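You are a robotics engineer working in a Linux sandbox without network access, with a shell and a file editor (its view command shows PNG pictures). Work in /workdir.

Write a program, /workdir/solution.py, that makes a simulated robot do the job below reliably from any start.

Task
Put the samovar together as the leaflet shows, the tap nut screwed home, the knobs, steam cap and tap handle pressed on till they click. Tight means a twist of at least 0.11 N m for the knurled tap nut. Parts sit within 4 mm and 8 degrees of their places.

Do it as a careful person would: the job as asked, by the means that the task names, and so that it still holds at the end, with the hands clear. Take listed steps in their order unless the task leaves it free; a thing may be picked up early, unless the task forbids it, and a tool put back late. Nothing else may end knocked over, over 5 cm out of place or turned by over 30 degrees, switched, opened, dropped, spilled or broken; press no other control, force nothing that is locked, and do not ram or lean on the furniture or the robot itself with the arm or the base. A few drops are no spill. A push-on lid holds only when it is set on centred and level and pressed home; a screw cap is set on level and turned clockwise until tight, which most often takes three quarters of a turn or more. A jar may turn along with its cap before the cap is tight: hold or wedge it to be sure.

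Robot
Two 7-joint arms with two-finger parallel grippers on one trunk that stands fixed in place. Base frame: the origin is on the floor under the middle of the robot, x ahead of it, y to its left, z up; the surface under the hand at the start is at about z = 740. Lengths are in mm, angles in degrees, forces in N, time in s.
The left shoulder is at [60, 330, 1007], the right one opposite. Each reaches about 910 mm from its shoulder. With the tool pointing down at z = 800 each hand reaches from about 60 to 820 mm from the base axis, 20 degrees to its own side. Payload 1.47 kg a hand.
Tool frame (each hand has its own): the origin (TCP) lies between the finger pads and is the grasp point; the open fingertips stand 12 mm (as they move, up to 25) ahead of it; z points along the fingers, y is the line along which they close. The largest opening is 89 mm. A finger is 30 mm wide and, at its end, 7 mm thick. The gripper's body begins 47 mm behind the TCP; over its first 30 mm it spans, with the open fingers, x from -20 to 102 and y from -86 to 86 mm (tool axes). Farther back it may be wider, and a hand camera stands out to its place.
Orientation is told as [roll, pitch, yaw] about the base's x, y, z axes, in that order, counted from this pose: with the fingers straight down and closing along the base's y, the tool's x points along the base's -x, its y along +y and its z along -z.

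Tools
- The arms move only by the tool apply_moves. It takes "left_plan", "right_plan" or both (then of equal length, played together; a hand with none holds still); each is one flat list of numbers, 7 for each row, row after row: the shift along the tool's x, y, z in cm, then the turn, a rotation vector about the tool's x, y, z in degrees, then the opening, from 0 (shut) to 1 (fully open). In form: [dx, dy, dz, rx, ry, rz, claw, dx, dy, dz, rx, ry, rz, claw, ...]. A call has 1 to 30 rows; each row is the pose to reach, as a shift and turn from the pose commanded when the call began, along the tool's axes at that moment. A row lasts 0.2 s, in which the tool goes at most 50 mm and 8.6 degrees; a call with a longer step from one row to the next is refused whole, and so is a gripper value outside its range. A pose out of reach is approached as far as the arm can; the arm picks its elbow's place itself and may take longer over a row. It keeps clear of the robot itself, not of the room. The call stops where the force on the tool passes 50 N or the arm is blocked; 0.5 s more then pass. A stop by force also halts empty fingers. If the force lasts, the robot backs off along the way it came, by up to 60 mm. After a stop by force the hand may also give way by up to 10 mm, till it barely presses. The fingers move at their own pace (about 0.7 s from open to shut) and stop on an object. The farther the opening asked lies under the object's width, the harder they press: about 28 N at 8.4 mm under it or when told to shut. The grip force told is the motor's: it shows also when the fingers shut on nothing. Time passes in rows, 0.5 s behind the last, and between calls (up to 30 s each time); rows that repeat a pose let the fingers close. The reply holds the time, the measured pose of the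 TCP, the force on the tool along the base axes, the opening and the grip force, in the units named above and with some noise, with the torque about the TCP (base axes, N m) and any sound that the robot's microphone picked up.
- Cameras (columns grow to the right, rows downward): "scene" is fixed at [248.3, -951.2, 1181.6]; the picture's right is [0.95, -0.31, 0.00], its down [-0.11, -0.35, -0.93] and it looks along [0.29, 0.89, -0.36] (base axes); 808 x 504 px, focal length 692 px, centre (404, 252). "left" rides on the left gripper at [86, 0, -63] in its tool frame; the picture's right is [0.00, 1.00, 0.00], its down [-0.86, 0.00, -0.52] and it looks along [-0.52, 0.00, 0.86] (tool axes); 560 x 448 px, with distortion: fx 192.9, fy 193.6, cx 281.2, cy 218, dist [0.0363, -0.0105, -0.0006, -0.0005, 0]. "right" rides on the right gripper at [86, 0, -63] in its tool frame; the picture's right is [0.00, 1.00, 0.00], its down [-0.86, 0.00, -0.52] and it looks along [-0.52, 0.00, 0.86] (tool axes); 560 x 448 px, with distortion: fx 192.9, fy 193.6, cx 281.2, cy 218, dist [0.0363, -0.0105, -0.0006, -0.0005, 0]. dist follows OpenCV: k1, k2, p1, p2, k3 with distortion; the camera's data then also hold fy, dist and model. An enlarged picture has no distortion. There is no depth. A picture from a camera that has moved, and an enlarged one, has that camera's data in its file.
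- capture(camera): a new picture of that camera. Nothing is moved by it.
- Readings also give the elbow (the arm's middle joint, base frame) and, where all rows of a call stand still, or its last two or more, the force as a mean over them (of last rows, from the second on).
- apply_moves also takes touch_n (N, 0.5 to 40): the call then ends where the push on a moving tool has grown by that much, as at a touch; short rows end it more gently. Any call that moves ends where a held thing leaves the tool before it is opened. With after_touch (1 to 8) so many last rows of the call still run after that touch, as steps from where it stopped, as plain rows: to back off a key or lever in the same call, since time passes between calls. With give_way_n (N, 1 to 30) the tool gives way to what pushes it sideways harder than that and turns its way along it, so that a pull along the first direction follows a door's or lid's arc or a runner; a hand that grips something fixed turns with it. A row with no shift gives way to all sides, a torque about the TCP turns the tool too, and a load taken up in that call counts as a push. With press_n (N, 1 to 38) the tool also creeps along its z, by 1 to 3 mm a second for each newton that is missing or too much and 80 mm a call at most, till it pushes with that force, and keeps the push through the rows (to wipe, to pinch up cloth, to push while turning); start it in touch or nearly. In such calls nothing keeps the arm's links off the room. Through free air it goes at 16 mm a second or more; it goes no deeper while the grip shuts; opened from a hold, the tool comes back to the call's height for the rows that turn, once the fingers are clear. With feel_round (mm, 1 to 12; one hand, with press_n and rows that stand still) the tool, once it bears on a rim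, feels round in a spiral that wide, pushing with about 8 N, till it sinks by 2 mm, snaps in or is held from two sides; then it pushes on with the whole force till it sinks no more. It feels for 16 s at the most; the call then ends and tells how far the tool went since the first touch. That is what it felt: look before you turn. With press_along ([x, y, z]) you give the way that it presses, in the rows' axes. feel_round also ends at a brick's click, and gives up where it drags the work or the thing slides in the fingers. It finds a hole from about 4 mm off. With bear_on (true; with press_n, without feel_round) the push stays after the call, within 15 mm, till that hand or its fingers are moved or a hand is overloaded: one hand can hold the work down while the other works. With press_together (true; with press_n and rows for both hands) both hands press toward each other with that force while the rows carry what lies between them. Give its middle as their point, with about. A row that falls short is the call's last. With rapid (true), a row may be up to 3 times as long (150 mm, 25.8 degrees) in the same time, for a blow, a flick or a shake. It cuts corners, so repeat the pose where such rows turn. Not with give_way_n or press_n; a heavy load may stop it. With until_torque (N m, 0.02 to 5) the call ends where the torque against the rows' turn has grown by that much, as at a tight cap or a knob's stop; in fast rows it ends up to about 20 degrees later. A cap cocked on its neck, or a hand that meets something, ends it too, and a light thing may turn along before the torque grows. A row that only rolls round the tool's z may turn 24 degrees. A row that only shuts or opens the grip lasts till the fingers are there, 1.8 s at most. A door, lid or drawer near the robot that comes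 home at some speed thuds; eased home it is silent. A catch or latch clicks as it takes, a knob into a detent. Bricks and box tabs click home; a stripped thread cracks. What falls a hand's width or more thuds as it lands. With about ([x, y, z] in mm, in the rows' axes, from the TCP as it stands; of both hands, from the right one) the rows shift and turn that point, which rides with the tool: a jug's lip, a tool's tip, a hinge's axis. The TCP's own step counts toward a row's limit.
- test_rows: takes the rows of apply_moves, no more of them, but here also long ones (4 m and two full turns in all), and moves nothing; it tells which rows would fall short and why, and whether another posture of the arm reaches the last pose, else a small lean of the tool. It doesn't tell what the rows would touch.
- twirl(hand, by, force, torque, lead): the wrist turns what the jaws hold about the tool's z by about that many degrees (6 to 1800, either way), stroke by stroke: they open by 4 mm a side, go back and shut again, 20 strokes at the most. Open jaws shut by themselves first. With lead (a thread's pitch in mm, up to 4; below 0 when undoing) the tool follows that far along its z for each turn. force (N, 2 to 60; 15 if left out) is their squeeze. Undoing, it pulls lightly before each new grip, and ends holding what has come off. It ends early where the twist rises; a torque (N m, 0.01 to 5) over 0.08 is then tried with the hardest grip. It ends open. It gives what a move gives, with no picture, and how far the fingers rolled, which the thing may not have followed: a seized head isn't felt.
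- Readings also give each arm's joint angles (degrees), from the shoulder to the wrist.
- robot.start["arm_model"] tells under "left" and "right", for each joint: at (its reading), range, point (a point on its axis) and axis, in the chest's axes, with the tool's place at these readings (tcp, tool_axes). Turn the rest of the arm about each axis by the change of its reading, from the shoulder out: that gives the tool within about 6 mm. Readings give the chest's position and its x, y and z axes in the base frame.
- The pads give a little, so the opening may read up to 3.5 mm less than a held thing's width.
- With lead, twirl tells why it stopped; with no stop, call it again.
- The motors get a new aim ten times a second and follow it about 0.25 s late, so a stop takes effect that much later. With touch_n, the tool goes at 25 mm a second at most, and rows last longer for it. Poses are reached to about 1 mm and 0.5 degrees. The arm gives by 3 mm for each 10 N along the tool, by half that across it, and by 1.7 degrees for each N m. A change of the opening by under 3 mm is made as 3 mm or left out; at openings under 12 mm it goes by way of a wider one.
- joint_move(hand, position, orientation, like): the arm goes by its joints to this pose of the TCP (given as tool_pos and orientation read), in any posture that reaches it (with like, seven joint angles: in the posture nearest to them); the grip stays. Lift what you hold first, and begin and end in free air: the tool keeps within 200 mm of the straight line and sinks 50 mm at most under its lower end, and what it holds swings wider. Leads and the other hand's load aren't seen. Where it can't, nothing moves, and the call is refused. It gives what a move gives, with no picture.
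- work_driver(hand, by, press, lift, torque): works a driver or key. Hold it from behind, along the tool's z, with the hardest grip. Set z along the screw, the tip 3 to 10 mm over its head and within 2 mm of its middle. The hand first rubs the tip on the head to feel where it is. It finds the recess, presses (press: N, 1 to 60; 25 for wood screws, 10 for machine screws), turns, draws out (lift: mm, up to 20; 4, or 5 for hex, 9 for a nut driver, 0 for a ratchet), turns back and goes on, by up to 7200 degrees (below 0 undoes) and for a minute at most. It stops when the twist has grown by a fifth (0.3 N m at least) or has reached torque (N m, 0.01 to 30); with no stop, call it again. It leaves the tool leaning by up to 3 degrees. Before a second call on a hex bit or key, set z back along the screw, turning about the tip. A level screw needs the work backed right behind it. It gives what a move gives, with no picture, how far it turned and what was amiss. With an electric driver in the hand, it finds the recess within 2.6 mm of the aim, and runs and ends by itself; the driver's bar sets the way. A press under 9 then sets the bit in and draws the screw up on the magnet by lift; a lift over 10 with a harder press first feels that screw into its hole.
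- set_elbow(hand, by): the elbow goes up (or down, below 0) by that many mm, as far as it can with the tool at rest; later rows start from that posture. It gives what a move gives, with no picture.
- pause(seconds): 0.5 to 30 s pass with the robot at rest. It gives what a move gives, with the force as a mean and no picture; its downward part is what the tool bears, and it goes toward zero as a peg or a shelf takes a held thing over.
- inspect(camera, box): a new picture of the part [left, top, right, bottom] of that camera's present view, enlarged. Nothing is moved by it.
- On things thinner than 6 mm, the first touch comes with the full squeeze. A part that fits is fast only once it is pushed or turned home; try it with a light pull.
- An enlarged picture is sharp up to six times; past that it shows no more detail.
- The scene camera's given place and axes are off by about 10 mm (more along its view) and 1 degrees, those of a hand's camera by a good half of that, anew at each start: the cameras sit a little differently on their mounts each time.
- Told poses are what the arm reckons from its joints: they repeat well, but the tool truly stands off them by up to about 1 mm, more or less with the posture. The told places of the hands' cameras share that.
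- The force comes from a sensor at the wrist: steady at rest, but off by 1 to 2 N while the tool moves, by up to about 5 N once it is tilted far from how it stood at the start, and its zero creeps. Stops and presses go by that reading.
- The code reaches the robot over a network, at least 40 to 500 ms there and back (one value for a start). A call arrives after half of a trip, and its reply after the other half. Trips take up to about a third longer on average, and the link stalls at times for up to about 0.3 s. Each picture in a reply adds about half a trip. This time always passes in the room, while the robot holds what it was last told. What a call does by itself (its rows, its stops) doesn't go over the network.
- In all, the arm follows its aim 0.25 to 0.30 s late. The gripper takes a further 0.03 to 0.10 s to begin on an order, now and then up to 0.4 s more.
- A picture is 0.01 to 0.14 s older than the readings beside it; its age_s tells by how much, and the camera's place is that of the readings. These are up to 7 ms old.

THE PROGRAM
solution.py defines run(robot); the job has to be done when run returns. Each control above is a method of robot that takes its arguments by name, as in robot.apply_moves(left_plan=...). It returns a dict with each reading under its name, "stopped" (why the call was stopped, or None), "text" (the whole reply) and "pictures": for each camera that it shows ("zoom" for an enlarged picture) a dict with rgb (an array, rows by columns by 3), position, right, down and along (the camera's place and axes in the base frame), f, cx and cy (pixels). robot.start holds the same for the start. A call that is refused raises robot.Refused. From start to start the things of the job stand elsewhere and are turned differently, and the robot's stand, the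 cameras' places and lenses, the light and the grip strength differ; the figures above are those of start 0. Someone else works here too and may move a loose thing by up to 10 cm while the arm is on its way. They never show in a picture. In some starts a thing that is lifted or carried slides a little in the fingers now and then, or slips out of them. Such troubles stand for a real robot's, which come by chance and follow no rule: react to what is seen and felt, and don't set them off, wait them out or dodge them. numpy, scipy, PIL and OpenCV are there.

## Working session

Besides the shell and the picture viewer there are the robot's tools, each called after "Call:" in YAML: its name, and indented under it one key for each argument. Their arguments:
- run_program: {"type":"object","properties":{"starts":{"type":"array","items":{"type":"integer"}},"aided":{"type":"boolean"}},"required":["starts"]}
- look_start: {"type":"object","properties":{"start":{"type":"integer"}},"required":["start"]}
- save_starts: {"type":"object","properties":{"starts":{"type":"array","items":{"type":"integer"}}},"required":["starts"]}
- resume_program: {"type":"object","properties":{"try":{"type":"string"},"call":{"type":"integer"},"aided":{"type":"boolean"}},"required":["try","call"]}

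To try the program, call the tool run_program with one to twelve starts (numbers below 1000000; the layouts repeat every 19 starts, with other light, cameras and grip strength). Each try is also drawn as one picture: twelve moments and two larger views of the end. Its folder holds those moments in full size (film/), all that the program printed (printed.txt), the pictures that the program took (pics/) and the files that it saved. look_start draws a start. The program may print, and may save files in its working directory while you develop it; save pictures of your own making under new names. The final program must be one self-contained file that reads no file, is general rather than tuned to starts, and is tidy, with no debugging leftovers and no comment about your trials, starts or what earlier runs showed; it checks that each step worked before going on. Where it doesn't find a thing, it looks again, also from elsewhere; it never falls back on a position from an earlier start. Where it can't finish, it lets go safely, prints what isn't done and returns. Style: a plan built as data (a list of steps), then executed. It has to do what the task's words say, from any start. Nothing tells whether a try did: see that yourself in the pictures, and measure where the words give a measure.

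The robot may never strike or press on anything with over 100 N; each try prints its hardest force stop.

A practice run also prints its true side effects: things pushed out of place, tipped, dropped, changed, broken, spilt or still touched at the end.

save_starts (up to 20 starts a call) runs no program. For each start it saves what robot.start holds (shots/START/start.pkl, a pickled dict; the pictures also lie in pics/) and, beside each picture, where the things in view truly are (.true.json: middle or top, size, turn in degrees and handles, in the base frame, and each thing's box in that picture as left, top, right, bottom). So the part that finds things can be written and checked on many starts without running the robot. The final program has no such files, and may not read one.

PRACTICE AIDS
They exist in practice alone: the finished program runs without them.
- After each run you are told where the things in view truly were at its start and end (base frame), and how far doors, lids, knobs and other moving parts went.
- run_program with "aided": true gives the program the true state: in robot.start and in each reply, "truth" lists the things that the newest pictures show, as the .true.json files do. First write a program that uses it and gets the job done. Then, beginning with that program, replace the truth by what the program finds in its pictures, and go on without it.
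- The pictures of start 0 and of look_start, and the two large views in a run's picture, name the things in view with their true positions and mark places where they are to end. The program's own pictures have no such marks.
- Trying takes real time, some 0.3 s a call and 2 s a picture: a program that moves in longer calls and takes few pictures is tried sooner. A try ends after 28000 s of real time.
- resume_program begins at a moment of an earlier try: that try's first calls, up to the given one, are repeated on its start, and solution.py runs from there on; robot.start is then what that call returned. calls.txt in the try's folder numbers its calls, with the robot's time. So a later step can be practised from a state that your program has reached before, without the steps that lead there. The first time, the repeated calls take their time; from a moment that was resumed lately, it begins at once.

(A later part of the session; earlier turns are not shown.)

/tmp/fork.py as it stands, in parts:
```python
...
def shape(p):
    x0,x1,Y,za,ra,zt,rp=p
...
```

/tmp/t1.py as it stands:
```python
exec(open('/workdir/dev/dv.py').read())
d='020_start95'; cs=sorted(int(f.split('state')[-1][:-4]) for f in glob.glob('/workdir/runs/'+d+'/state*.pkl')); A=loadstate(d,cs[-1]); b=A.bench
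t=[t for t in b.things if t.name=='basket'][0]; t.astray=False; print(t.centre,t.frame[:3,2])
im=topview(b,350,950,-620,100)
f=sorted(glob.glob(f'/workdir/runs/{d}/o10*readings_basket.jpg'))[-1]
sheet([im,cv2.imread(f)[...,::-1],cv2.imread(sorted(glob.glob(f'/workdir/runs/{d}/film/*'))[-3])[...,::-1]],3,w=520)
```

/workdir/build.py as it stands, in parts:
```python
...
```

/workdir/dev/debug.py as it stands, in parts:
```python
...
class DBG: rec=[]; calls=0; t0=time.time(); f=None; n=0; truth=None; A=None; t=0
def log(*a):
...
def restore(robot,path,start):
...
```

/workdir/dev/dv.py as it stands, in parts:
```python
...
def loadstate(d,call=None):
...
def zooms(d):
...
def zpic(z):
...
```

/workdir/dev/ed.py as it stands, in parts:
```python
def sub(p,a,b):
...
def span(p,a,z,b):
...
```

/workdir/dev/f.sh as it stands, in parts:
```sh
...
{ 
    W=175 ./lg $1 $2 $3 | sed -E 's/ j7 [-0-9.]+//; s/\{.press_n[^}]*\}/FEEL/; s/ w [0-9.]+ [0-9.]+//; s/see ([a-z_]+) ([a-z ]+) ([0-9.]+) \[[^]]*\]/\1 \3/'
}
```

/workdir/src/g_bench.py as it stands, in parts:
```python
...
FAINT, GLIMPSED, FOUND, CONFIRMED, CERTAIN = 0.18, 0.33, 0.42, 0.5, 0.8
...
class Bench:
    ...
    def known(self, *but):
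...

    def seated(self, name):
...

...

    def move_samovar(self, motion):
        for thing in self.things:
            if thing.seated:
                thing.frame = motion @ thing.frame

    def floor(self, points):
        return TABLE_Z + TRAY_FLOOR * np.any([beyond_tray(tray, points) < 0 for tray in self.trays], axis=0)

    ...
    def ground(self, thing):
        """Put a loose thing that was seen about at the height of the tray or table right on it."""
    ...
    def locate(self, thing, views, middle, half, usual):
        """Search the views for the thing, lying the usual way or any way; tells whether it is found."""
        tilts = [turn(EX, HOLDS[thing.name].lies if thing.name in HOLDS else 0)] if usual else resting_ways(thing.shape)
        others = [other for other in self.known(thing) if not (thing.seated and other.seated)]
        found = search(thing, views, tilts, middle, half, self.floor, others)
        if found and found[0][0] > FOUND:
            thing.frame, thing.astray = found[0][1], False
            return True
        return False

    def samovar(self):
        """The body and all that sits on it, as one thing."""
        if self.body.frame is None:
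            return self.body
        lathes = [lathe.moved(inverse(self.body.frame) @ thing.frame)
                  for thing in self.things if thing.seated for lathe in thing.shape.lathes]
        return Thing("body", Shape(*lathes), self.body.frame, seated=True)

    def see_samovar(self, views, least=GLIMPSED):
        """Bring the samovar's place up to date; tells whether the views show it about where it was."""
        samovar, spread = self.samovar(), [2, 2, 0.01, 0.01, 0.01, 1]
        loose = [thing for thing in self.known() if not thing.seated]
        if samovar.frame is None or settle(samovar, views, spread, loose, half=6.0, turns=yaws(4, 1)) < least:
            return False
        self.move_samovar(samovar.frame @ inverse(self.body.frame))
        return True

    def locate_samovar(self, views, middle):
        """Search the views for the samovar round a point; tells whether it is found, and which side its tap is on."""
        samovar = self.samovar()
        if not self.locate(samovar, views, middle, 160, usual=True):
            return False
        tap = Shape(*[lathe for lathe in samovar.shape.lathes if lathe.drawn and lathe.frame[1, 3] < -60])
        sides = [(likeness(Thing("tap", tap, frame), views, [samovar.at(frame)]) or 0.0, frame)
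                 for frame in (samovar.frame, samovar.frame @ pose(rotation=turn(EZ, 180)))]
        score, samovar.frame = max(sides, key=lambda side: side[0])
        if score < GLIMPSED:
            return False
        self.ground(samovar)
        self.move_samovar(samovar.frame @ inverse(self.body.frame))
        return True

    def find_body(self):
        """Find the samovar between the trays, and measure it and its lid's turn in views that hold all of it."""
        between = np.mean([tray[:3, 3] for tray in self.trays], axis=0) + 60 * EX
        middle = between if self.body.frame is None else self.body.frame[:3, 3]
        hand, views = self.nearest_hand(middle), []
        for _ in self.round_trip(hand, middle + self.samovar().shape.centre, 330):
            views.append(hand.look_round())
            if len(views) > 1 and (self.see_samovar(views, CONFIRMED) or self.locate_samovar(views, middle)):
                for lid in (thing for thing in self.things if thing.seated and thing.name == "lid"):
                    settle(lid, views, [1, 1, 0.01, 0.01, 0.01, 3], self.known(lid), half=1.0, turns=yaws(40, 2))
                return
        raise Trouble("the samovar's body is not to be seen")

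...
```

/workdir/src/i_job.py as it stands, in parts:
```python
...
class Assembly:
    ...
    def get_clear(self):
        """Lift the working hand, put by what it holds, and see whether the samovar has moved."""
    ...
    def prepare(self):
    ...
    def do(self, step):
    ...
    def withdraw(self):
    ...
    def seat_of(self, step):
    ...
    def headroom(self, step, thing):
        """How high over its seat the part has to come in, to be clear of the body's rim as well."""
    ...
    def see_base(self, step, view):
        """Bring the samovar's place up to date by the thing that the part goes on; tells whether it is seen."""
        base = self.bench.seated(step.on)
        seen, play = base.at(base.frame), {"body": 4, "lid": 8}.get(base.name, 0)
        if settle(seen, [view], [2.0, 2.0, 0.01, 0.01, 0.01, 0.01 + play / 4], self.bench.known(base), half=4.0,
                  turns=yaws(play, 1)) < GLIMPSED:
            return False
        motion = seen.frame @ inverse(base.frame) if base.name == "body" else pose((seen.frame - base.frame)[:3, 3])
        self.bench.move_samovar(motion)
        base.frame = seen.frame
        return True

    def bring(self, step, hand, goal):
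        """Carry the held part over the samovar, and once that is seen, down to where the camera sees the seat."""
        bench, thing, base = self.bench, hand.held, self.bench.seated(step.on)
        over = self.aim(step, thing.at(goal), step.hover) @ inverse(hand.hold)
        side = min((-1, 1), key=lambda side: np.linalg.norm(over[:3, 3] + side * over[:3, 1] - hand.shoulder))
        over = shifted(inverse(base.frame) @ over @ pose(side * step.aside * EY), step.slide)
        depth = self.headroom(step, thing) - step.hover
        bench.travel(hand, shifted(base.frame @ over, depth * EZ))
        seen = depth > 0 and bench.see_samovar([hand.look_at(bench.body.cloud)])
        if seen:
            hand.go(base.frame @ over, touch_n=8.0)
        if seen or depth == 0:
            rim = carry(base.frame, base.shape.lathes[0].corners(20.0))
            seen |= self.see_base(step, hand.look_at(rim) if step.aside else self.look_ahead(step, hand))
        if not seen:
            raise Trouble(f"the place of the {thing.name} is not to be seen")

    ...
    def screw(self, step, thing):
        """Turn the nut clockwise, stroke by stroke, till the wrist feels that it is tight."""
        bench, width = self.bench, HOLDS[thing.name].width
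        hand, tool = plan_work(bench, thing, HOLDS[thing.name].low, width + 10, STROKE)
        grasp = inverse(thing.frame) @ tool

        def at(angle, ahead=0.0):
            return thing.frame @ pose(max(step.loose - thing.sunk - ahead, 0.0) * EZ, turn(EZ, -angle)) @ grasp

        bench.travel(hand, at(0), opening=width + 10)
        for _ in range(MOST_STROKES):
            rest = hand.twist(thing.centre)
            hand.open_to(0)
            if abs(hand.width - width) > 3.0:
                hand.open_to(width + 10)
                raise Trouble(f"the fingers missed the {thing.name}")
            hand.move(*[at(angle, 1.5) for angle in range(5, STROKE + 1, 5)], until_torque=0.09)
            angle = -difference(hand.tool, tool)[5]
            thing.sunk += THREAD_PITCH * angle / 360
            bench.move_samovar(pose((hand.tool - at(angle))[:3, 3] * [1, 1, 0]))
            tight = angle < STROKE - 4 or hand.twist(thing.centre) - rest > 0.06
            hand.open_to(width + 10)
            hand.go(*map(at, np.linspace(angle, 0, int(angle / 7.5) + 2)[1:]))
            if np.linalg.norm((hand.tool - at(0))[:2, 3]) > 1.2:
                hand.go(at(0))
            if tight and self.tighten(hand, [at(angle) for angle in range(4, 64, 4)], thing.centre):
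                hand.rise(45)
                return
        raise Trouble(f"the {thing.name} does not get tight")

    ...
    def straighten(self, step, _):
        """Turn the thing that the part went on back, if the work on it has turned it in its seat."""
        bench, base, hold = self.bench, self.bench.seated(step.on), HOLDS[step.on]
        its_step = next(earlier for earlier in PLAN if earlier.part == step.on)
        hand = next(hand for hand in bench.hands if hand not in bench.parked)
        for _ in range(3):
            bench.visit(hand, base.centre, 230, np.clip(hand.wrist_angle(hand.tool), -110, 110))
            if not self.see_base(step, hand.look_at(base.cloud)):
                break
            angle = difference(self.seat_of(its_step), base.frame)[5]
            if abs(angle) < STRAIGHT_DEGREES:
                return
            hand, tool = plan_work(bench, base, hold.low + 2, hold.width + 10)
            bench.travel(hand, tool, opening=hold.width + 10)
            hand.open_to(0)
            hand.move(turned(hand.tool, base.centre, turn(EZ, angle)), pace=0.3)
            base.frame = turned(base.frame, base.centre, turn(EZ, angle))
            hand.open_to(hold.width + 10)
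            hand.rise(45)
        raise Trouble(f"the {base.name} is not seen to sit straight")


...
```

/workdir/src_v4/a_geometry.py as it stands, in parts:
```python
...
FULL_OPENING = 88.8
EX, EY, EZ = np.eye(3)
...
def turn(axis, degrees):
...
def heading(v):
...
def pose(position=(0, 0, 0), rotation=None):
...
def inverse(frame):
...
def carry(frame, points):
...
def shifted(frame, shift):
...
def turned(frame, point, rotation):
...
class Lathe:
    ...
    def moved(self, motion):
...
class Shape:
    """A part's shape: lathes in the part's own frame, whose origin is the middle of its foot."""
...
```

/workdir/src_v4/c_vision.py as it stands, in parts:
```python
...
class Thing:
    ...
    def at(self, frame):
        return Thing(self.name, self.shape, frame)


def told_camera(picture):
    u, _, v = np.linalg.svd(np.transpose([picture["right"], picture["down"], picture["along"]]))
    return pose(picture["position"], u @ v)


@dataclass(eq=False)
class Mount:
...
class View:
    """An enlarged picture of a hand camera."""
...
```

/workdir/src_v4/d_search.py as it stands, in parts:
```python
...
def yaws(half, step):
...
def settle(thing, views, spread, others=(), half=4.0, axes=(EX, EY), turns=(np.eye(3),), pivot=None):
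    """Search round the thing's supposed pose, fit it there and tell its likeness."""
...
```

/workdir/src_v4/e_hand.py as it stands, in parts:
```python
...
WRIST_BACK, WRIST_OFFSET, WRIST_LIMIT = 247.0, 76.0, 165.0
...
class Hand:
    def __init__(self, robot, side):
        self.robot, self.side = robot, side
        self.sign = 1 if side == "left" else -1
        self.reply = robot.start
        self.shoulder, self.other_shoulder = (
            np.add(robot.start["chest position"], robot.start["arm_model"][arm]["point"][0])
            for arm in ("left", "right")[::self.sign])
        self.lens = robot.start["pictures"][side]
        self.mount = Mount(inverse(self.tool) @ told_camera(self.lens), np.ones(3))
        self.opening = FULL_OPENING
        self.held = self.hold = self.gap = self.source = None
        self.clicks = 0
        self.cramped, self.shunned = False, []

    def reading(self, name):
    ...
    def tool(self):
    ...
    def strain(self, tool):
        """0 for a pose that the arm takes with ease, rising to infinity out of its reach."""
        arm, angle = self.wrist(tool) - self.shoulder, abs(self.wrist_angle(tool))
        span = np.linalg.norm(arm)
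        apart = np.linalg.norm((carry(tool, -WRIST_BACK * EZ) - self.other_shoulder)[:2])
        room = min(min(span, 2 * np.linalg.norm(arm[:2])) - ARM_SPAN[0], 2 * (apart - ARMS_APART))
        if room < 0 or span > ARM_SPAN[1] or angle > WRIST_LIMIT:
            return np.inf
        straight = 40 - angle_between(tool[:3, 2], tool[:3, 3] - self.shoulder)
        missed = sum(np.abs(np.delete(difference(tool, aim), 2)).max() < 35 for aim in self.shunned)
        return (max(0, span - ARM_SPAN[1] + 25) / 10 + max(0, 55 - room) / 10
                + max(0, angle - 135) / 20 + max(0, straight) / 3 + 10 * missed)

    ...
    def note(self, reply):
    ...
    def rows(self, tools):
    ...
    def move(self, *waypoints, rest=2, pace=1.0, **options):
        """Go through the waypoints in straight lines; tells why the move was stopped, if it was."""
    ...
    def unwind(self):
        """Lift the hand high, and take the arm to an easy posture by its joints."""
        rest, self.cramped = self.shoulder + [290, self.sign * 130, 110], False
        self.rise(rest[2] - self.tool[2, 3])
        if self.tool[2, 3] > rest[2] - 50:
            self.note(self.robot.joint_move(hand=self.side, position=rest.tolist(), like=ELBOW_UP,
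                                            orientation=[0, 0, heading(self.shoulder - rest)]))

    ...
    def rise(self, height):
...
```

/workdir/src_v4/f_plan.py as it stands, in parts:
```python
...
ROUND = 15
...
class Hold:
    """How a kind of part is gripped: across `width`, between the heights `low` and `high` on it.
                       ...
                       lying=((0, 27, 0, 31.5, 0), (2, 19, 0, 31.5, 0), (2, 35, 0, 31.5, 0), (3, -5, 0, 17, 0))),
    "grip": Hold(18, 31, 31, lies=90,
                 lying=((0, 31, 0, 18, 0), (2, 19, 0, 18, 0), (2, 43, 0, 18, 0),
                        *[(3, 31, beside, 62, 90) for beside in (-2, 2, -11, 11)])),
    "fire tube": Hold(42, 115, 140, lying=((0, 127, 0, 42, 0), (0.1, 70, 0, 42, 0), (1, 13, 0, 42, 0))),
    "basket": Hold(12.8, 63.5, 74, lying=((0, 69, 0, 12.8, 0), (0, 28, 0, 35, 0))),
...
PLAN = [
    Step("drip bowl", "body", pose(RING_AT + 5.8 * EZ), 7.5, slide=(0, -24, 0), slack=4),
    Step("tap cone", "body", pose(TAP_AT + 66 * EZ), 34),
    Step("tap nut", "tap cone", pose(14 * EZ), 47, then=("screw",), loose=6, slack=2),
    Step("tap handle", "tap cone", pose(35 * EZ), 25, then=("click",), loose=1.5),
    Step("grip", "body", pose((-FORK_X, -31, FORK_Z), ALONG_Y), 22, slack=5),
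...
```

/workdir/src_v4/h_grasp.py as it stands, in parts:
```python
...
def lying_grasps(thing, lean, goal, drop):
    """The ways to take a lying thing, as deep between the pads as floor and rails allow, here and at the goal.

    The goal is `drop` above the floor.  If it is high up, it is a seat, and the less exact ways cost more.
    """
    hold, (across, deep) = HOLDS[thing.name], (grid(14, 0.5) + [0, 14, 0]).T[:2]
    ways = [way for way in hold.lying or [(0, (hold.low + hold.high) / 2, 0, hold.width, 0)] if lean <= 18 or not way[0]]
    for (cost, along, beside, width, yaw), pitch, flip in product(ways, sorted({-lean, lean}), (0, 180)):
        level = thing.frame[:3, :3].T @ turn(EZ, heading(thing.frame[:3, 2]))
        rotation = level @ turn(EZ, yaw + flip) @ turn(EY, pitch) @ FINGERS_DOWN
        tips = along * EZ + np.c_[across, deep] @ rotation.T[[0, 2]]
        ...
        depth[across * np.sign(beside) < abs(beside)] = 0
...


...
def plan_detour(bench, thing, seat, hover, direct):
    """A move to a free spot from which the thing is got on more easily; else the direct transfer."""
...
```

View /workdir/v/a.jpg

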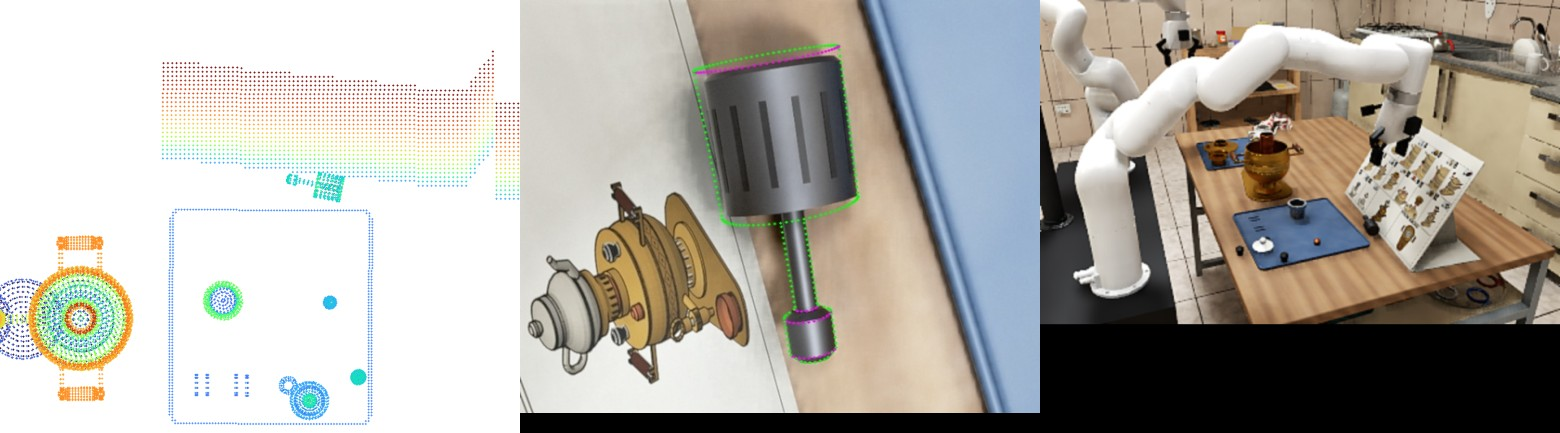

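```bash
cd /workdir && export OMP_NUM_THREADS=1; python3 - <<'E'
exec(open('dev/ed.py').read())
sub('src/h_grasp.py','''    ways = [way for way in hold.lying or [(0, (hold.low + hold.high) / 2, 0, hold.width, 0)] if lean <= 18 or not way[0]]
''','''    ways = list(hold.lying or [(0, (hold.low + hold.high) / 2, 0, hold.width, 0)])
    if hold.symmetry == ROUND and thing.shape.height < FULL_OPENING - 10:
        ways += [(3, thing.shape.height / 2, beside, thing.shape.height, 90) for beside in (-2, 2, -11, 11)]
    ways = [way for way in ways if lean <= 18 or not way[0]]
''')
sub('src/f_plan.py','''    "grip": Hold(18, 31, 31, lies=90,
                 lying=((0, 31, 0, 18, 0), (2, 19, 0, 18, 0), (2, 43, 0, 18, 0),
                        *[(3, 31, beside, 62, 90) for beside in (-2, 2, -11, 11)])),
''','''    "grip": Hold(18, 31, 31, lies=90, lying=((0, 31, 0, 18, 0), (2, 19, 0, 18, 0), (2, 43, 0, 18, 0))),
''')
sub('src/e_hand.py','''        apart = np.linalg.norm((carry(tool, -WRIST_BACK * EZ) - self.other_shoulder)[:2])
''','''        apart = np.linalg.norm((carry(tool, -WRIST_BACK * EZ) - [self.other_shoulder, self.chest])[:, :2], axis=1).min()
''')
sub('src/e_hand.py','''        self.shoulder, self.other_shoulder = (
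            np.add(robot.start["chest position"], robot.start["arm_model"][arm]["point"][0])
            for arm in ("left", "right")[::self.sign])
''','''        self.chest = np.array(robot.start["chest position"], float)
        self.shoulder, self.other_shoulder = (self.chest + robot.start["arm_model"][arm]["point"][0]
                                              for arm in ("left", "right")[::self.sign])
''')
E
cat >> /tmp/t1.py <<'E'
st=PLAN[7]; seat=A.seat_of(st); h=A.headroom(st,t); t0=time.time()
tr=plan_detour(b,t,seat,h,None); print(tr and (tr.cost,tr.width,tr.hand.side,t.at(tr.goal).centre),time.time()-t0)
E
python3 /tmp/t1.py; n=$(grep "== state crown" runs/020_start101/log.txt | sed -E 's/\[([0-9]+).*/\1/'); W=185 ./lg 020_start101 $((n-62)) $n | sed -E 's/ j7 [-0-9.]+//' | grep -E "see|!!| w 5[0-9.]+ 2" | cut -c1-150
```

```text
[ 695.02 -335.49  760.21] [0.2  0.98 0.  ]
(np.float64(10.910403175748105), np.float64(76.0), 'right', array([ 576.73, -297.01,  761.66])) 68.68021440505981
[382] see pick knob 0.78 [0.66 -0.37 0. 0. -0. -0.] at [268.6 -478.84 744.] lean 0.0 err (([0.6 ,0.15,0.]),0,124.0)
[387] see follow_slide knob 0.69 [1.75 -3.62 -0.88 -12.72 -6.13 0.16] at [464.56 -98.96 917.86] lean 14.1 err (([1.44,-1.52,-1.48]),0,155.0)
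[387] see see_base lid 0.87 [-0.19 0.74 -0. 0. 0. -0.04] at [452.16 -44.14 884.] lean 0.0 err (([0.16,-0.14,-0.]),0,-79.0)
[390] see follow_slide knob 0.91 [-0.3 0.58 0.44 0.79 0.38 -0.01] at [462.23 -93.99 905.59] lean 1.2 err (([0.32,0.81,0.59]),0,155.0)
[397] see check knob 0.91 [0.71 0.1 0.05 0.09 0.14 0.] at [462.64 -95.12 898.04] lean 0.2 err (([0.67,-0.13,0.04]),0,155.0)
[406] see see_base lid 0.89 [-0.13 0.17 -0. 0. 0. 0.74] at [452.03 -43.97 884.] lean 0.0 err (([0.03,0.03,-0.]),0,-79.0)
[409] r 1 [451.7,-43.8,922.9] [0.1,0.3,-41.2] F [0.0,-0.1,-0.7] w 51.6 27.9 
[410] r 4 [452.4,-44.2,922.8] [0.1,0.4,-44.3] F [-0.9,0.1,-0.6] Tz 0.06 w 51.6 28.1 
[415] see see_base lid 0.87 [0.71 -0.17 -0. 0. 0. 3.95] at [452.75 -44.13 884.] lean 0.0 err (([-0.25,0.86,-0.]),0,-82.0)
[418] r 1 [452.6,-44.3,923.4] [-0.2,0.1,-41.2] F [0.1,0.4,-0.5] w 51.6 28.0 
[419] r 4 [452.1,-44.1,923.3] [-0.2,0.2,-45.0] F [-1.7,-1.2,0.1] w 51.6 27.8 
[424] see see_base lid 0.85 [-0.29 0.06 0. 0. 0. 3.1] at [452.45 -44.07 884.] lean 0.0 err (([0.45,0.92,-0.]),0,-86.0)
[427] r 1 [452.0,-44.4,923.6] [0.1,-0.3,-41.1] F [0.4,-0.1,-0.4] w 52.0 28.6 
[428] r 4 [451.6,-44.5,923.3] [0.1,-0.3,-44.1] F [-0.1,0.1,-0.3] w 52.0 27.9 
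[430] !! trouble in straighten the lid is not seen to sit straight
[442] see see_samovar body 0.59 [-0.69 -0.08 -0. 0. 0. -0.63] at [451.76 -44.14 740.] lean 0.0 err (([0.29,1.31,-0.]),0,-82.0)
[442] see find_body lid 0.84 [0.17 0.33 0. 0. 0. 2.76] at [451.93 -43.82 884.] lean 0.0 err (([-0.07,1.17,-0.]),0,-89.0)
[444] see see_base lid 0.88 [0.07 -0.23 0. 0. -0. -0.67] at [452. -44.05 884.] lean 0.0 err (([0. ,0.95,-0.]),0,-89.0)
```

```bash
cd /workdir && export OMP_NUM_THREADS=1; python3 - <<'E'
exec(open('dev/ed.py').read())
sub('src/c_vision.py','''        return Thing(self.name, self.shape, frame)

''','''        return Thing(self.name, self.shape, frame)


def as_one(first, *more):
    """Several things as a single one, in the frame of the first."""
    lathes = [lathe.moved(inverse(first.frame) @ thing.frame) for thing in more for lathe in thing.shape.lathes]
    return Thing(first.name, Shape(*first.shape.lathes, *lathes) if more else first.shape, first.frame, first.seated)

''')
span('src/g_bench.py','    def move_samovar(self, motion):','    def floor(self','''    def stack(self, base):
        """A seated thing, and all that sits on it."""
        names = {step.part for step in PLAN if step.on == base.name}
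        return [base] + [above for thing in self.things if thing.seated and thing.name in names
                         for above in self.stack(thing)]

    def move_stack(self, base, motion):
        for thing in self.stack(base):
            thing.frame = motion @ thing.frame

''')
span('src/g_bench.py','    def samovar(self):','    def see_samovar(','''    def samovar(self):
        return as_one(*self.stack(self.body))

    def see_seated(self, base, views, play):
        """Bring the samovar's place up to date by a thing of it, and that thing's turn; tells whether it is seen."""
        group = self.stack(base) if base.name == "lid" else [base]
        seen, spread = as_one(*group), [2.0, 2.0, 0.01, 0.01, 0.01, 0.01 + play / 4]
        if settle(seen, views, spread, self.known(*group), half=4.0, turns=yaws(play, 1)) < GLIMPSED:
            return False
        self.move_stack(self.body, pose((seen.frame - base.frame)[:3, 3]))
        self.move_stack(base, seen.frame @ inverse(base.frame))
        return True

''')
sub('src/g_bench.py','''            return False
        self.move_samovar(samovar.frame @ inverse(self.body.frame))''','''            return False
        self.move_stack(self.body, samovar.frame @ inverse(self.body.frame))''')
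sub('src/g_bench.py','''        self.ground(samovar)
        self.move_samovar(samovar.frame @ inverse(self.body.frame))''','''        self.ground(samovar)
        self.body.frame = samovar.frame if self.body.frame is None else self.body.frame
        self.move_stack(self.body, samovar.frame @ inverse(self.body.frame))''')
sub('src/g_bench.py','''                for lid in (thing for thing in self.things if thing.seated and thing.name == "lid"):
                    settle(lid, views, [1, 1, 0.01, 0.01, 0.01, 3], self.known(lid), half=1.0, turns=yaws(40, 2))
''','''                for lid in (thing for thing in self.stack(self.body) if thing.name == "lid"):
                    self.see_seated(lid, views, 40)
''')
span('src/i_job.py','''        base = self.bench.seated(step.on)
        seen, play =''','    def bring(','''        return self.bench.see_seated(self.bench.seated(step.on), [view], {"body": 4, "lid": 10}.get(step.on, 0))

''')
sub('src/i_job.py','bench.move_samovar(pose((hand.tool','bench.move_stack(bench.body, pose((hand.tool')
sub('src/i_job.py','''            hand.move(turned(hand.tool, base.centre, turn(EZ, angle)), pace=0.3)
            base.frame = turned(base.frame, base.centre, turn(EZ, angle))
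''','''            motion = turned(pose(), base.centre, turn(EZ, angle))
            hand.move(motion @ hand.tool, pace=0.3)
            bench.move_stack(base, motion)
''')
E
grep -n "move_samovar" src/* dev/*.py | cut -c1-120
cat > /tmp/t2.py <<'E'
exec(open('/workdir/dev/dv.py').read())
d='020_start101'; Z=zooms(d)
for c in (406,415,424,444):
    A=loadstate(d,444); b=A.bench; h=b.hands[Z[c][1]=='right']; v=View(zpic(Z[c]),h.mount,88.8); lid=b.seated('lid'); t0=time.time()
    print(c,A.see_base(PLAN[11],v),heading(lid.frame[:3,0]),heading(b.body.frame[:3,0]),time.time()-t0,[t.name for t in b.stack(lid)],len(b.stack(b.body)))
E
python3 /tmp/t2.py
```

```text
406 True -79.57013554864982 -81.9760584723355 0.5151925086975098 ['lid', 'knob', 'knob', 'steam cap'] 13
415 True -82.35333249792218 -81.9760584723355 0.4991614818572998 ['lid', 'knob', 'knob', 'steam cap'] 13
424 True -85.94382968653382 -81.9760584723355 0.4925551414489746 ['lid', 'knob', 'knob', 'steam cap'] 13
444 True -88.81680671580911 -81.9760584723355 0.5254395008087158 ['lid', 'knob', 'knob', 'steam cap'] 13
```

```bash
cd /workdir && cat > dev/main.py <<'E'

def main(robot):
    now=robot.start; A=restore(robot,*STATE); h=A.bench.hands[1]; h.reply=now; A.bench.hands[0].reply=now; h.opening=h.width
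    def show(t): print(t,h.reading('tool_pos'),h.reading('orientation'),h.reading('joint angles').round(),h.reading('elbow'),[l[:130] for l in h.reply['text'].split('\n') if not l.startswith(('left_','right_','chest','t:','right joints'))])
    def tests():
        for d in ([60,0,0],[0,-60,0],[0,0,60],[40,0,60],[0,-40,60],[40,-40,120]):
            r=robot.test_rows(right_plan=h.rows([shifted(h.tool,d)])); print(d,r['text'][:160],list(r)[:6] if d[0]==60 else '')
    show('start'); tests()
    for by in (100,-100):
        try: h.note(robot.set_elbow(hand='right',by=by)); show(by)
        except robot.Refused as e: print(e)
        print(robot.test_rows(right_plan=h.rows([shifted(h.tool,[0,0,150])]))['text'][:160])
E
ls runs/020_start97/state*; python3 build.py dev/main.py 020_start97 $(ls runs/020_start97/state* | sed -E 's/.*state([0-9]+).*/\1/' | sort -n | awk '$1<219' | tail -1); sed -n 219,221p runs/020_start97/calls.txt | cut -c1-100
```

```text
runs/020_start97/state170.pkl
runs/020_start97/state350.pkl
runs/020_start97/state57.pkl
runs/020_start97/state75.pkl
runs/020_start97/state96.pkl
219 480.1 s apply_moves
220 481.0 s apply_moves
221 481.9 s apply_moves
```

Call:
resume_program:
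  try: "020_start97"
  call: 219

```text
start 97: the program ran to its end; ended at 483 s after 10 calls; force stops 0; side effects: none; picture: runs/021_start97/film.png
truly, at the start (base frame, mm): samovar body middle [437.0, 95.0, 815.0], turned -98.0 degrees; copper drip bowl middle [492.0, -180.0, 757.0], turned -90.0 degrees; tap cone middle [384.0, -251.0, 767.0], turned -170.0 degrees; wooden handle grip middle [264.0, -162.0, 749.0], turned 24.0 degrees; wooden handle grip middle [365.0, -185.0, 754.0], turned -90.0 degrees; copper fire tube middle [569.0, 302.0, 814.0], turned -89.0 degrees; charcoal basket middle [516.0, -116.0, 782.0], turned -157.0 degrees; samovar lid middle [410.0, 440.0, 759.0], turned -89.0 degrees; samovar crown middle [448.0, 300.0, 765.0], turned 7.0 degrees; china teapot middle [557.0, 431.0, 779.0], turned -89.0 degrees; tea strainer middle [555.0, -220.0, 766.0], turned -90.0 degrees; china teapot lid middle [527.0, -310.0, 759.0], turned 150.0 degrees; knurled tap nut middle [353.0, -326.0, 750.0], turned 34.0 degrees; tap handle middle [420.0, -355.0, 752.0], turned 24.0 degrees; black lid knob middle [417.0, -136.0, 755.0], turned 156.0 degrees; black lid knob middle [417.0, -241.0, 755.0], turned -19.0 degrees
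truly, at the end (base frame, mm): samovar body middle [437.0, 95.0, 815.0], turned -98.0 degrees; copper drip bowl middle [349.0, 107.0, 760.0], turned -98.0 degrees; tap cone middle [373.0, 104.0, 829.0], turned -136.0 degrees; wooden handle grip middle [264.0, -162.0, 749.0], turned 24.0 degrees; wooden handle grip middle [365.0, -185.0, 754.0], turned -90.0 degrees; copper fire tube middle [569.0, 302.0, 814.0], turned -89.0 degrees; charcoal basket middle [516.0, -116.0, 782.0], turned -157.0 degrees; samovar lid middle [410.0, 440.0, 759.0], turned -89.0 degrees; samovar crown middle [448.0, 300.0, 765.0], turned 7.0 degrees; china teapot middle [557.0, 431.0, 779.0], turned -89.0 degrees; tea strainer middle [555.0, -220.0, 766.0], turned -90.0 degrees; china teapot lid middle [527.0, -310.0, 759.0], turned 150.0 degrees; knurled tap nut middle [373.0, 104.0, 826.0], turned 91.0 degrees; tap handle middle [377.0, -30.0, 762.0], turned 90.0 degrees; black lid knob middle [417.0, -136.0, 755.0], turned 156.0 degrees; black lid knob middle [417.0, -241.0, 755.0], turned -19.0 degrees
start [356.1 -20.  902.9] [-11.   49.6 161.1] [ -21. -114.   86.  147.   84.   64.   30.] [-173.9 -185.1  892.1] ["right hand out of reach, approached as far as the arm can: row 1 (row 1: the arm would meet the robot's body; short by 41.0 mm and"]
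[60, 0, 0] right hand would fall short: row 1 (row 1: the arm would meet the robot's body; short by 60.0 mm and 0.0 degrees; another posture of the arm reaches the last po ['stopped', 'text', 'right hand would fall short', 'pictures']
[0, -60, 0] every row is in reach 
[0, 0, 60] right hand would fall short: row 1 (row 1: the arm would meet the robot's body; short by 60.0 mm and 0.0 degrees; another posture of the arm reaches the last po 
[40, 0, 60] right hand would fall short: row 1 (row 1: the arm would meet the robot's body; short by 72.0 mm and 0.0 degrees; another posture of the arm reaches the last po 
[0, -40, 60] every row is in reach 
[40, -40, 120] right hand would fall short: row 1 (row 1: the arm would meet the robot's body; short by 133.0 mm and 0.0 degrees; another posture of the arm reaches the last p 
100 [356.1 -20.  902.9] [-11.   49.6 161.1] [ -21. -114.   86.  147.   84.   64.   30.] [-173.9 -185.1  892.1] ['right hand out of reach, approached as far as the arm can: row 1']
right hand would fall short: row 1 (row 1: the arm would meet the robot's body; short by 150.0 mm and 0.0 degrees; another posture of the arm reaches the last p
-100 [356.2 -19.9 903. ] [-10.9  49.6 161.1] [ -21. -115.   86.  147.   84.   65.   30.] [-171.  -186.   885.9] ['right hand out of reach, approached as far as the arm can: row 1']
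right hand would fall short: row 1 (row 1: the arm would meet the robot's body; short by 148.0 mm and 0.0 degrees; another posture of the arm reaches the last p
```

```bash
cd /workdir && python3 - <<'E'
exec(open('dev/ed.py').read())
sub('src/e_hand.py','''        """Lift the hand high, and take the arm to an easy posture by its joints."""''','''        """Lift the hand high, if need be away from the trunk, and take the arm to an easy posture by its joints."""''')
sub('src/e_hand.py','''        self.rise(rest[2] - self.tool[2, 3])
''','''        for way in (EZ, EZ + self.sign * EY, EZ + EX, EZ):
            self.move(shifted(self.tool, (rest[2] - self.tool[2, 3]) * way), pace=0.4)
''')
E
cat > dev/main.py <<'E'

def main(robot):
    now=robot.start; A=restore(robot,*STATE); h=A.bench.hands[1]; h.reply=now; A.bench.hands[0].reply=now; h.opening=h.width
    A.bench.parked={A.bench.hands[0]}; h.cramped=True
    A.bench.unwind(h); print(h.reading('tool_pos'),h.reading('orientation'),h.reading('joint angles').round())
E
python3 build.py dev/main.py 020_start97 170
```

```text
(no output)
```

Call:
resume_program:
  try: "020_start97"
  call: 219

```text
start 97: the program ran to its end; ended at 492 s after 7 calls; force stops 0; side effects: none; picture: runs/022_start97/film.png
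truly, at the start (base frame, mm): samovar body middle [437.0, 95.0, 815.0], turned -98.0 degrees; copper drip bowl middle [492.0, -180.0, 757.0], turned -90.0 degrees; tap cone middle [384.0, -251.0, 767.0], turned -170.0 degrees; wooden handle grip middle [264.0, -162.0, 749.0], turned 24.0 degrees; wooden handle grip middle [365.0, -185.0, 754.0], turned -90.0 degrees; copper fire tube middle [569.0, 302.0, 814.0], turned -89.0 degrees; charcoal basket middle [516.0, -116.0, 782.0], turned -157.0 degrees; samovar lid middle [410.0, 440.0, 759.0], turned -89.0 degrees; samovar crown middle [448.0, 300.0, 765.0], turned 7.0 degrees; china teapot middle [557.0, 431.0, 779.0], turned -89.0 degrees; tea strainer middle [555.0, -220.0, 766.0], turned -90.0 degrees; china teapot lid middle [527.0, -310.0, 759.0], turned 150.0 degrees; knurled tap nut middle [353.0, -326.0, 750.0], turned 34.0 degrees; tap handle middle [420.0, -355.0, 752.0], turned 24.0 degrees; black lid knob middle [417.0, -136.0, 755.0], turned 156.0 degrees; black lid knob middle [417.0, -241.0, 755.0], turned -19.0 degrees
truly, at the end (base frame, mm): samovar body middle [437.0, 95.0, 815.0], turned -98.0 degrees; copper drip bowl middle [349.0, 107.0, 760.0], turned -98.0 degrees; tap cone middle [373.0, 104.0, 829.0], turned -136.0 degrees; wooden handle grip middle [264.0, -162.0, 749.0], turned 24.0 degrees; wooden handle grip middle [365.0, -185.0, 754.0], turned -90.0 degrees; copper fire tube middle [569.0, 302.0, 814.0], turned -89.0 degrees; charcoal basket middle [516.0, -116.0, 782.0], turned -157.0 degrees; samovar lid middle [410.0, 440.0, 759.0], turned -89.0 degrees; samovar crown middle [448.0, 300.0, 765.0], turned 7.0 degrees; china teapot middle [557.0, 431.0, 779.0], turned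 -89.0 degrees; tea strainer middle [555.0, -220.0, 766.0], turned -90.0 degrees; china teapot lid middle [527.0, -310.0, 759.0], turned 150.0 degrees; knurled tap nut middle [373.0, 104.0, 826.0], turned 91.0 degrees; tap handle middle [377.0, -30.0, 762.0], turned 90.0 degrees; black lid knob middle [417.0, -136.0, 755.0], turned 156.0 degrees; black lid knob middle [417.0, -241.0, 755.0], turned -19.0 degrees
[ 350.2 -460.  1116.5] [  0.1  -0.2 155.8] [-10. -30. -10. 120.  -5.  90.   6.]
```

```bash
cd /workdir && export OMP_NUM_THREADS=1; cat > dev/droptest.py <<'E'

_pick2,_rows=Assembly.pick,Hand.rows
def main(robot):
    global ATTEMPTS
    ATTEMPTS=6
    rng=np.random.default_rng(int(abs(sum(robot.start['left_tool_pos']))*10)+int(robot.start['pictures']['scene']['rgb'].sum())%1000); had=set()
    def pick(self,tr):
        tr.hand.left=None; _pick2(self,tr)
        if id(tr.thing) not in had and rng.random()<(.6 if tr.thing.name in('lid','teapot') else .27):
            had.add(id(tr.thing)); tr.hand.left=int(rng.choice([1,2,2,3,3,4,5,6,8,10,12,14]))
    def rows(self,tools):
        r=_rows(self,tools); k=getattr(self,'left',None)
        if self.held and k is not None:
            if k<len(tools):
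                r+=r[-7:]*max(0,k+4-len(tools)); self.left=None; log('!! TEST drop',self.held.name)
                for j in (k,k+1): r[7*j+6]=min(1,(self.width+12)/FULL_OPENING)
            else: self.left-=len(tools)
        return r
    Assembly.pick,Hand.rows=pick,rows
    A=DBG.A=Assembly(robot); A.prepare()
    for step in PLAN:
        try: A.do(step)
        except (Trouble,StopIteration) as e:
            print('FAILED',step.part,e); log('!! FAILED',step.part)
            with suppress(Trouble): A.get_clear()
    A.withdraw()
E
sed -n '60,200p' dev/debug.py | cut -c1-220;  (timeout 520 python3 dev/plantest.py 0 1 2 3 4 5 6 7 8 9 13 16 > /tmp/p1.txt 2>&1 &  timeout 520 python3 dev/plantest.py 10 11 12 14 15 17 18 > /tmp/p2.txt 2>&1; wait); cat /tmp/p1.txt /tmp/p2.txt | cut -c1-130
```

```text
    for t,s in zip(b.things+[b.fittings],S['things']): t.frame,t.seated,t.astray=s
    vars(b).update(S['bench']); b.parked={h for h in b.hands if h.side in S['parked']}
    for h,d in zip(b.hands,S['hands']):
        vars(h.mount).update(d['mount']); h.opening=d['opening']; h.reply=d['reply']
    return A
def _wrap(name):
    g=getattr(Assembly,name)
    def f(self,*a,**k):
        DBG.A=self
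        if name=='do': snapshot(a[0].part); log('mounts',*[difference(h.mount.error,pose()) for h in self.bench.hands]) if a[0] is PLAN[0] else 0
        if name=='pick': w=a[0]; log('  plan',w.thing.name,w.hand.side,'cost %.1f tilt %.0f>%.0f open %.0f'%(w.cost,*[angle_between((f@w.grasp)[:3,2],-EZ)*np.sign((f@w.grasp)[2,0]) for f in (w.thing.frame,w.goal)],w.open
        if name=='follow_slide': h0=a[0].hold
        try: r=g(self,*a,**k)
        except self.troubles as e:
            if name in('place','click','screw','put_by','prepare','straighten'): log('!! trouble in',name,e)
            raise
        if name=='set_in': log('  set',a[0].part,'proud %.2f'%self.proud(a[0],a[1].held))
        if name=='follow_slide' and h0 is not a[0].hold: c=pose(a[0].held.shape.centre); log('!  slid',a[0].held.name,difference(a[0].hold@c,h0@c))
        return r
    setattr(Assembly,name,f)
for _n in ('do','pick','set_in','place','click','screw','put_by','prepare','follow_slide','straighten'): _wrap(_n)
_run=run
def run(robot):
    start=robot.start
    try: main(Spy(robot))
    except Exception: log(traceback.format_exc()); print(traceback.format_exc()[-900:])
    if DBG.A: snapshot('end')
    pickle.dump((start,DBG.rec),open('rec.pkl','wb'))
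def main(robot): _run(robot)
Traceback (most recent call last):
  File "/workdir/dev/plantest.py", line 40, in <module>
    for st in PLAN: A.do(st)
                    ~~~~^^^^
  File "/workdir/src/i_job.py", line 57, in do
    thing = self.persist(self.place, step)
  File "/workdir/src/i_job.py", line 21, in persist
    return action(*arguments)
  File "/workdir/src/i_job.py", line 103, in place
    if not hand.clicks and self.proud(step, thing) < -1.5 and not hand.creep(-7.0, 2.0):
                                                                  ~~~~~~~~~~^^^^^^^^^^^
  File "/workdir/src/e_hand.py", line 154, in creep
    return self.move(shifted(self.tool, height * EZ), touch_n=force, pace=0.1, rest=0)
           ~~~~~~~~~^^^^^^^^^^^^^^^^^^^^^^^^^^^^^^^^^^^^^^^^^^^^^^^^^^^^^^^^^^^^^^^^^^
  File "/workdir/src/e_hand.py", line 119, in move
    stopped = self.play(batch + batch[-1:] * (0 if tools else rest), **options)
  File "/workdir/src/e_hand.py", line 105, in play
    return self.note(self.robot.apply_moves(**{f"{self.side}_plan": self.rows(tools)}, **options))
                     ^^^^^^^^^^^^^^^^^^^^^^
AttributeError: type object 'R' has no attribute 'apply_moves'
Traceback (most recent call last):
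  File "/workdir/dev/plantest.py", line 40, in <module>
    for st in PLAN: A.do(st)
                    ~~~~^^^^
  File "/workdir/src/i_job.py", line 57, in do
    thing = self.persist(self.place, step)
  File "/workdir/src/i_job.py", line 21, in persist
    return action(*arguments)
  File "/workdir/src/i_job.py", line 103, in place
    if not hand.clicks and self.proud(step, thing) < -1.5 and not hand.creep(-7.0, 2.0):
                                                                  ~~~~~~~~~~^^^^^^^^^^^
  File "/workdir/src/e_hand.py", line 154, in creep
    return self.move(shifted(self.tool, height * EZ), touch_n=force, pace=0.1, rest=0)
           ~~~~~~~~~^^^^^^^^^^^^^^^^^^^^^^^^^^^^^^^^^^^^^^^^^^^^^^^^^^^^^^^^^^^^^^^^^^
  File "/workdir/src/e_hand.py", line 119, in move
    stopped = self.play(batch + batch[-1:] * (0 if tools else rest), **options)
  File "/workdir/src/e_hand.py", line 105, in play
    return self.note(self.robot.apply_moves(**{f"{self.side}_plan": self.rows(tools)}, **options))
                     ^^^^^^^^^^^^^^^^^^^^^^
AttributeError: type object 'R' has no attribute 'apply_moves'
```

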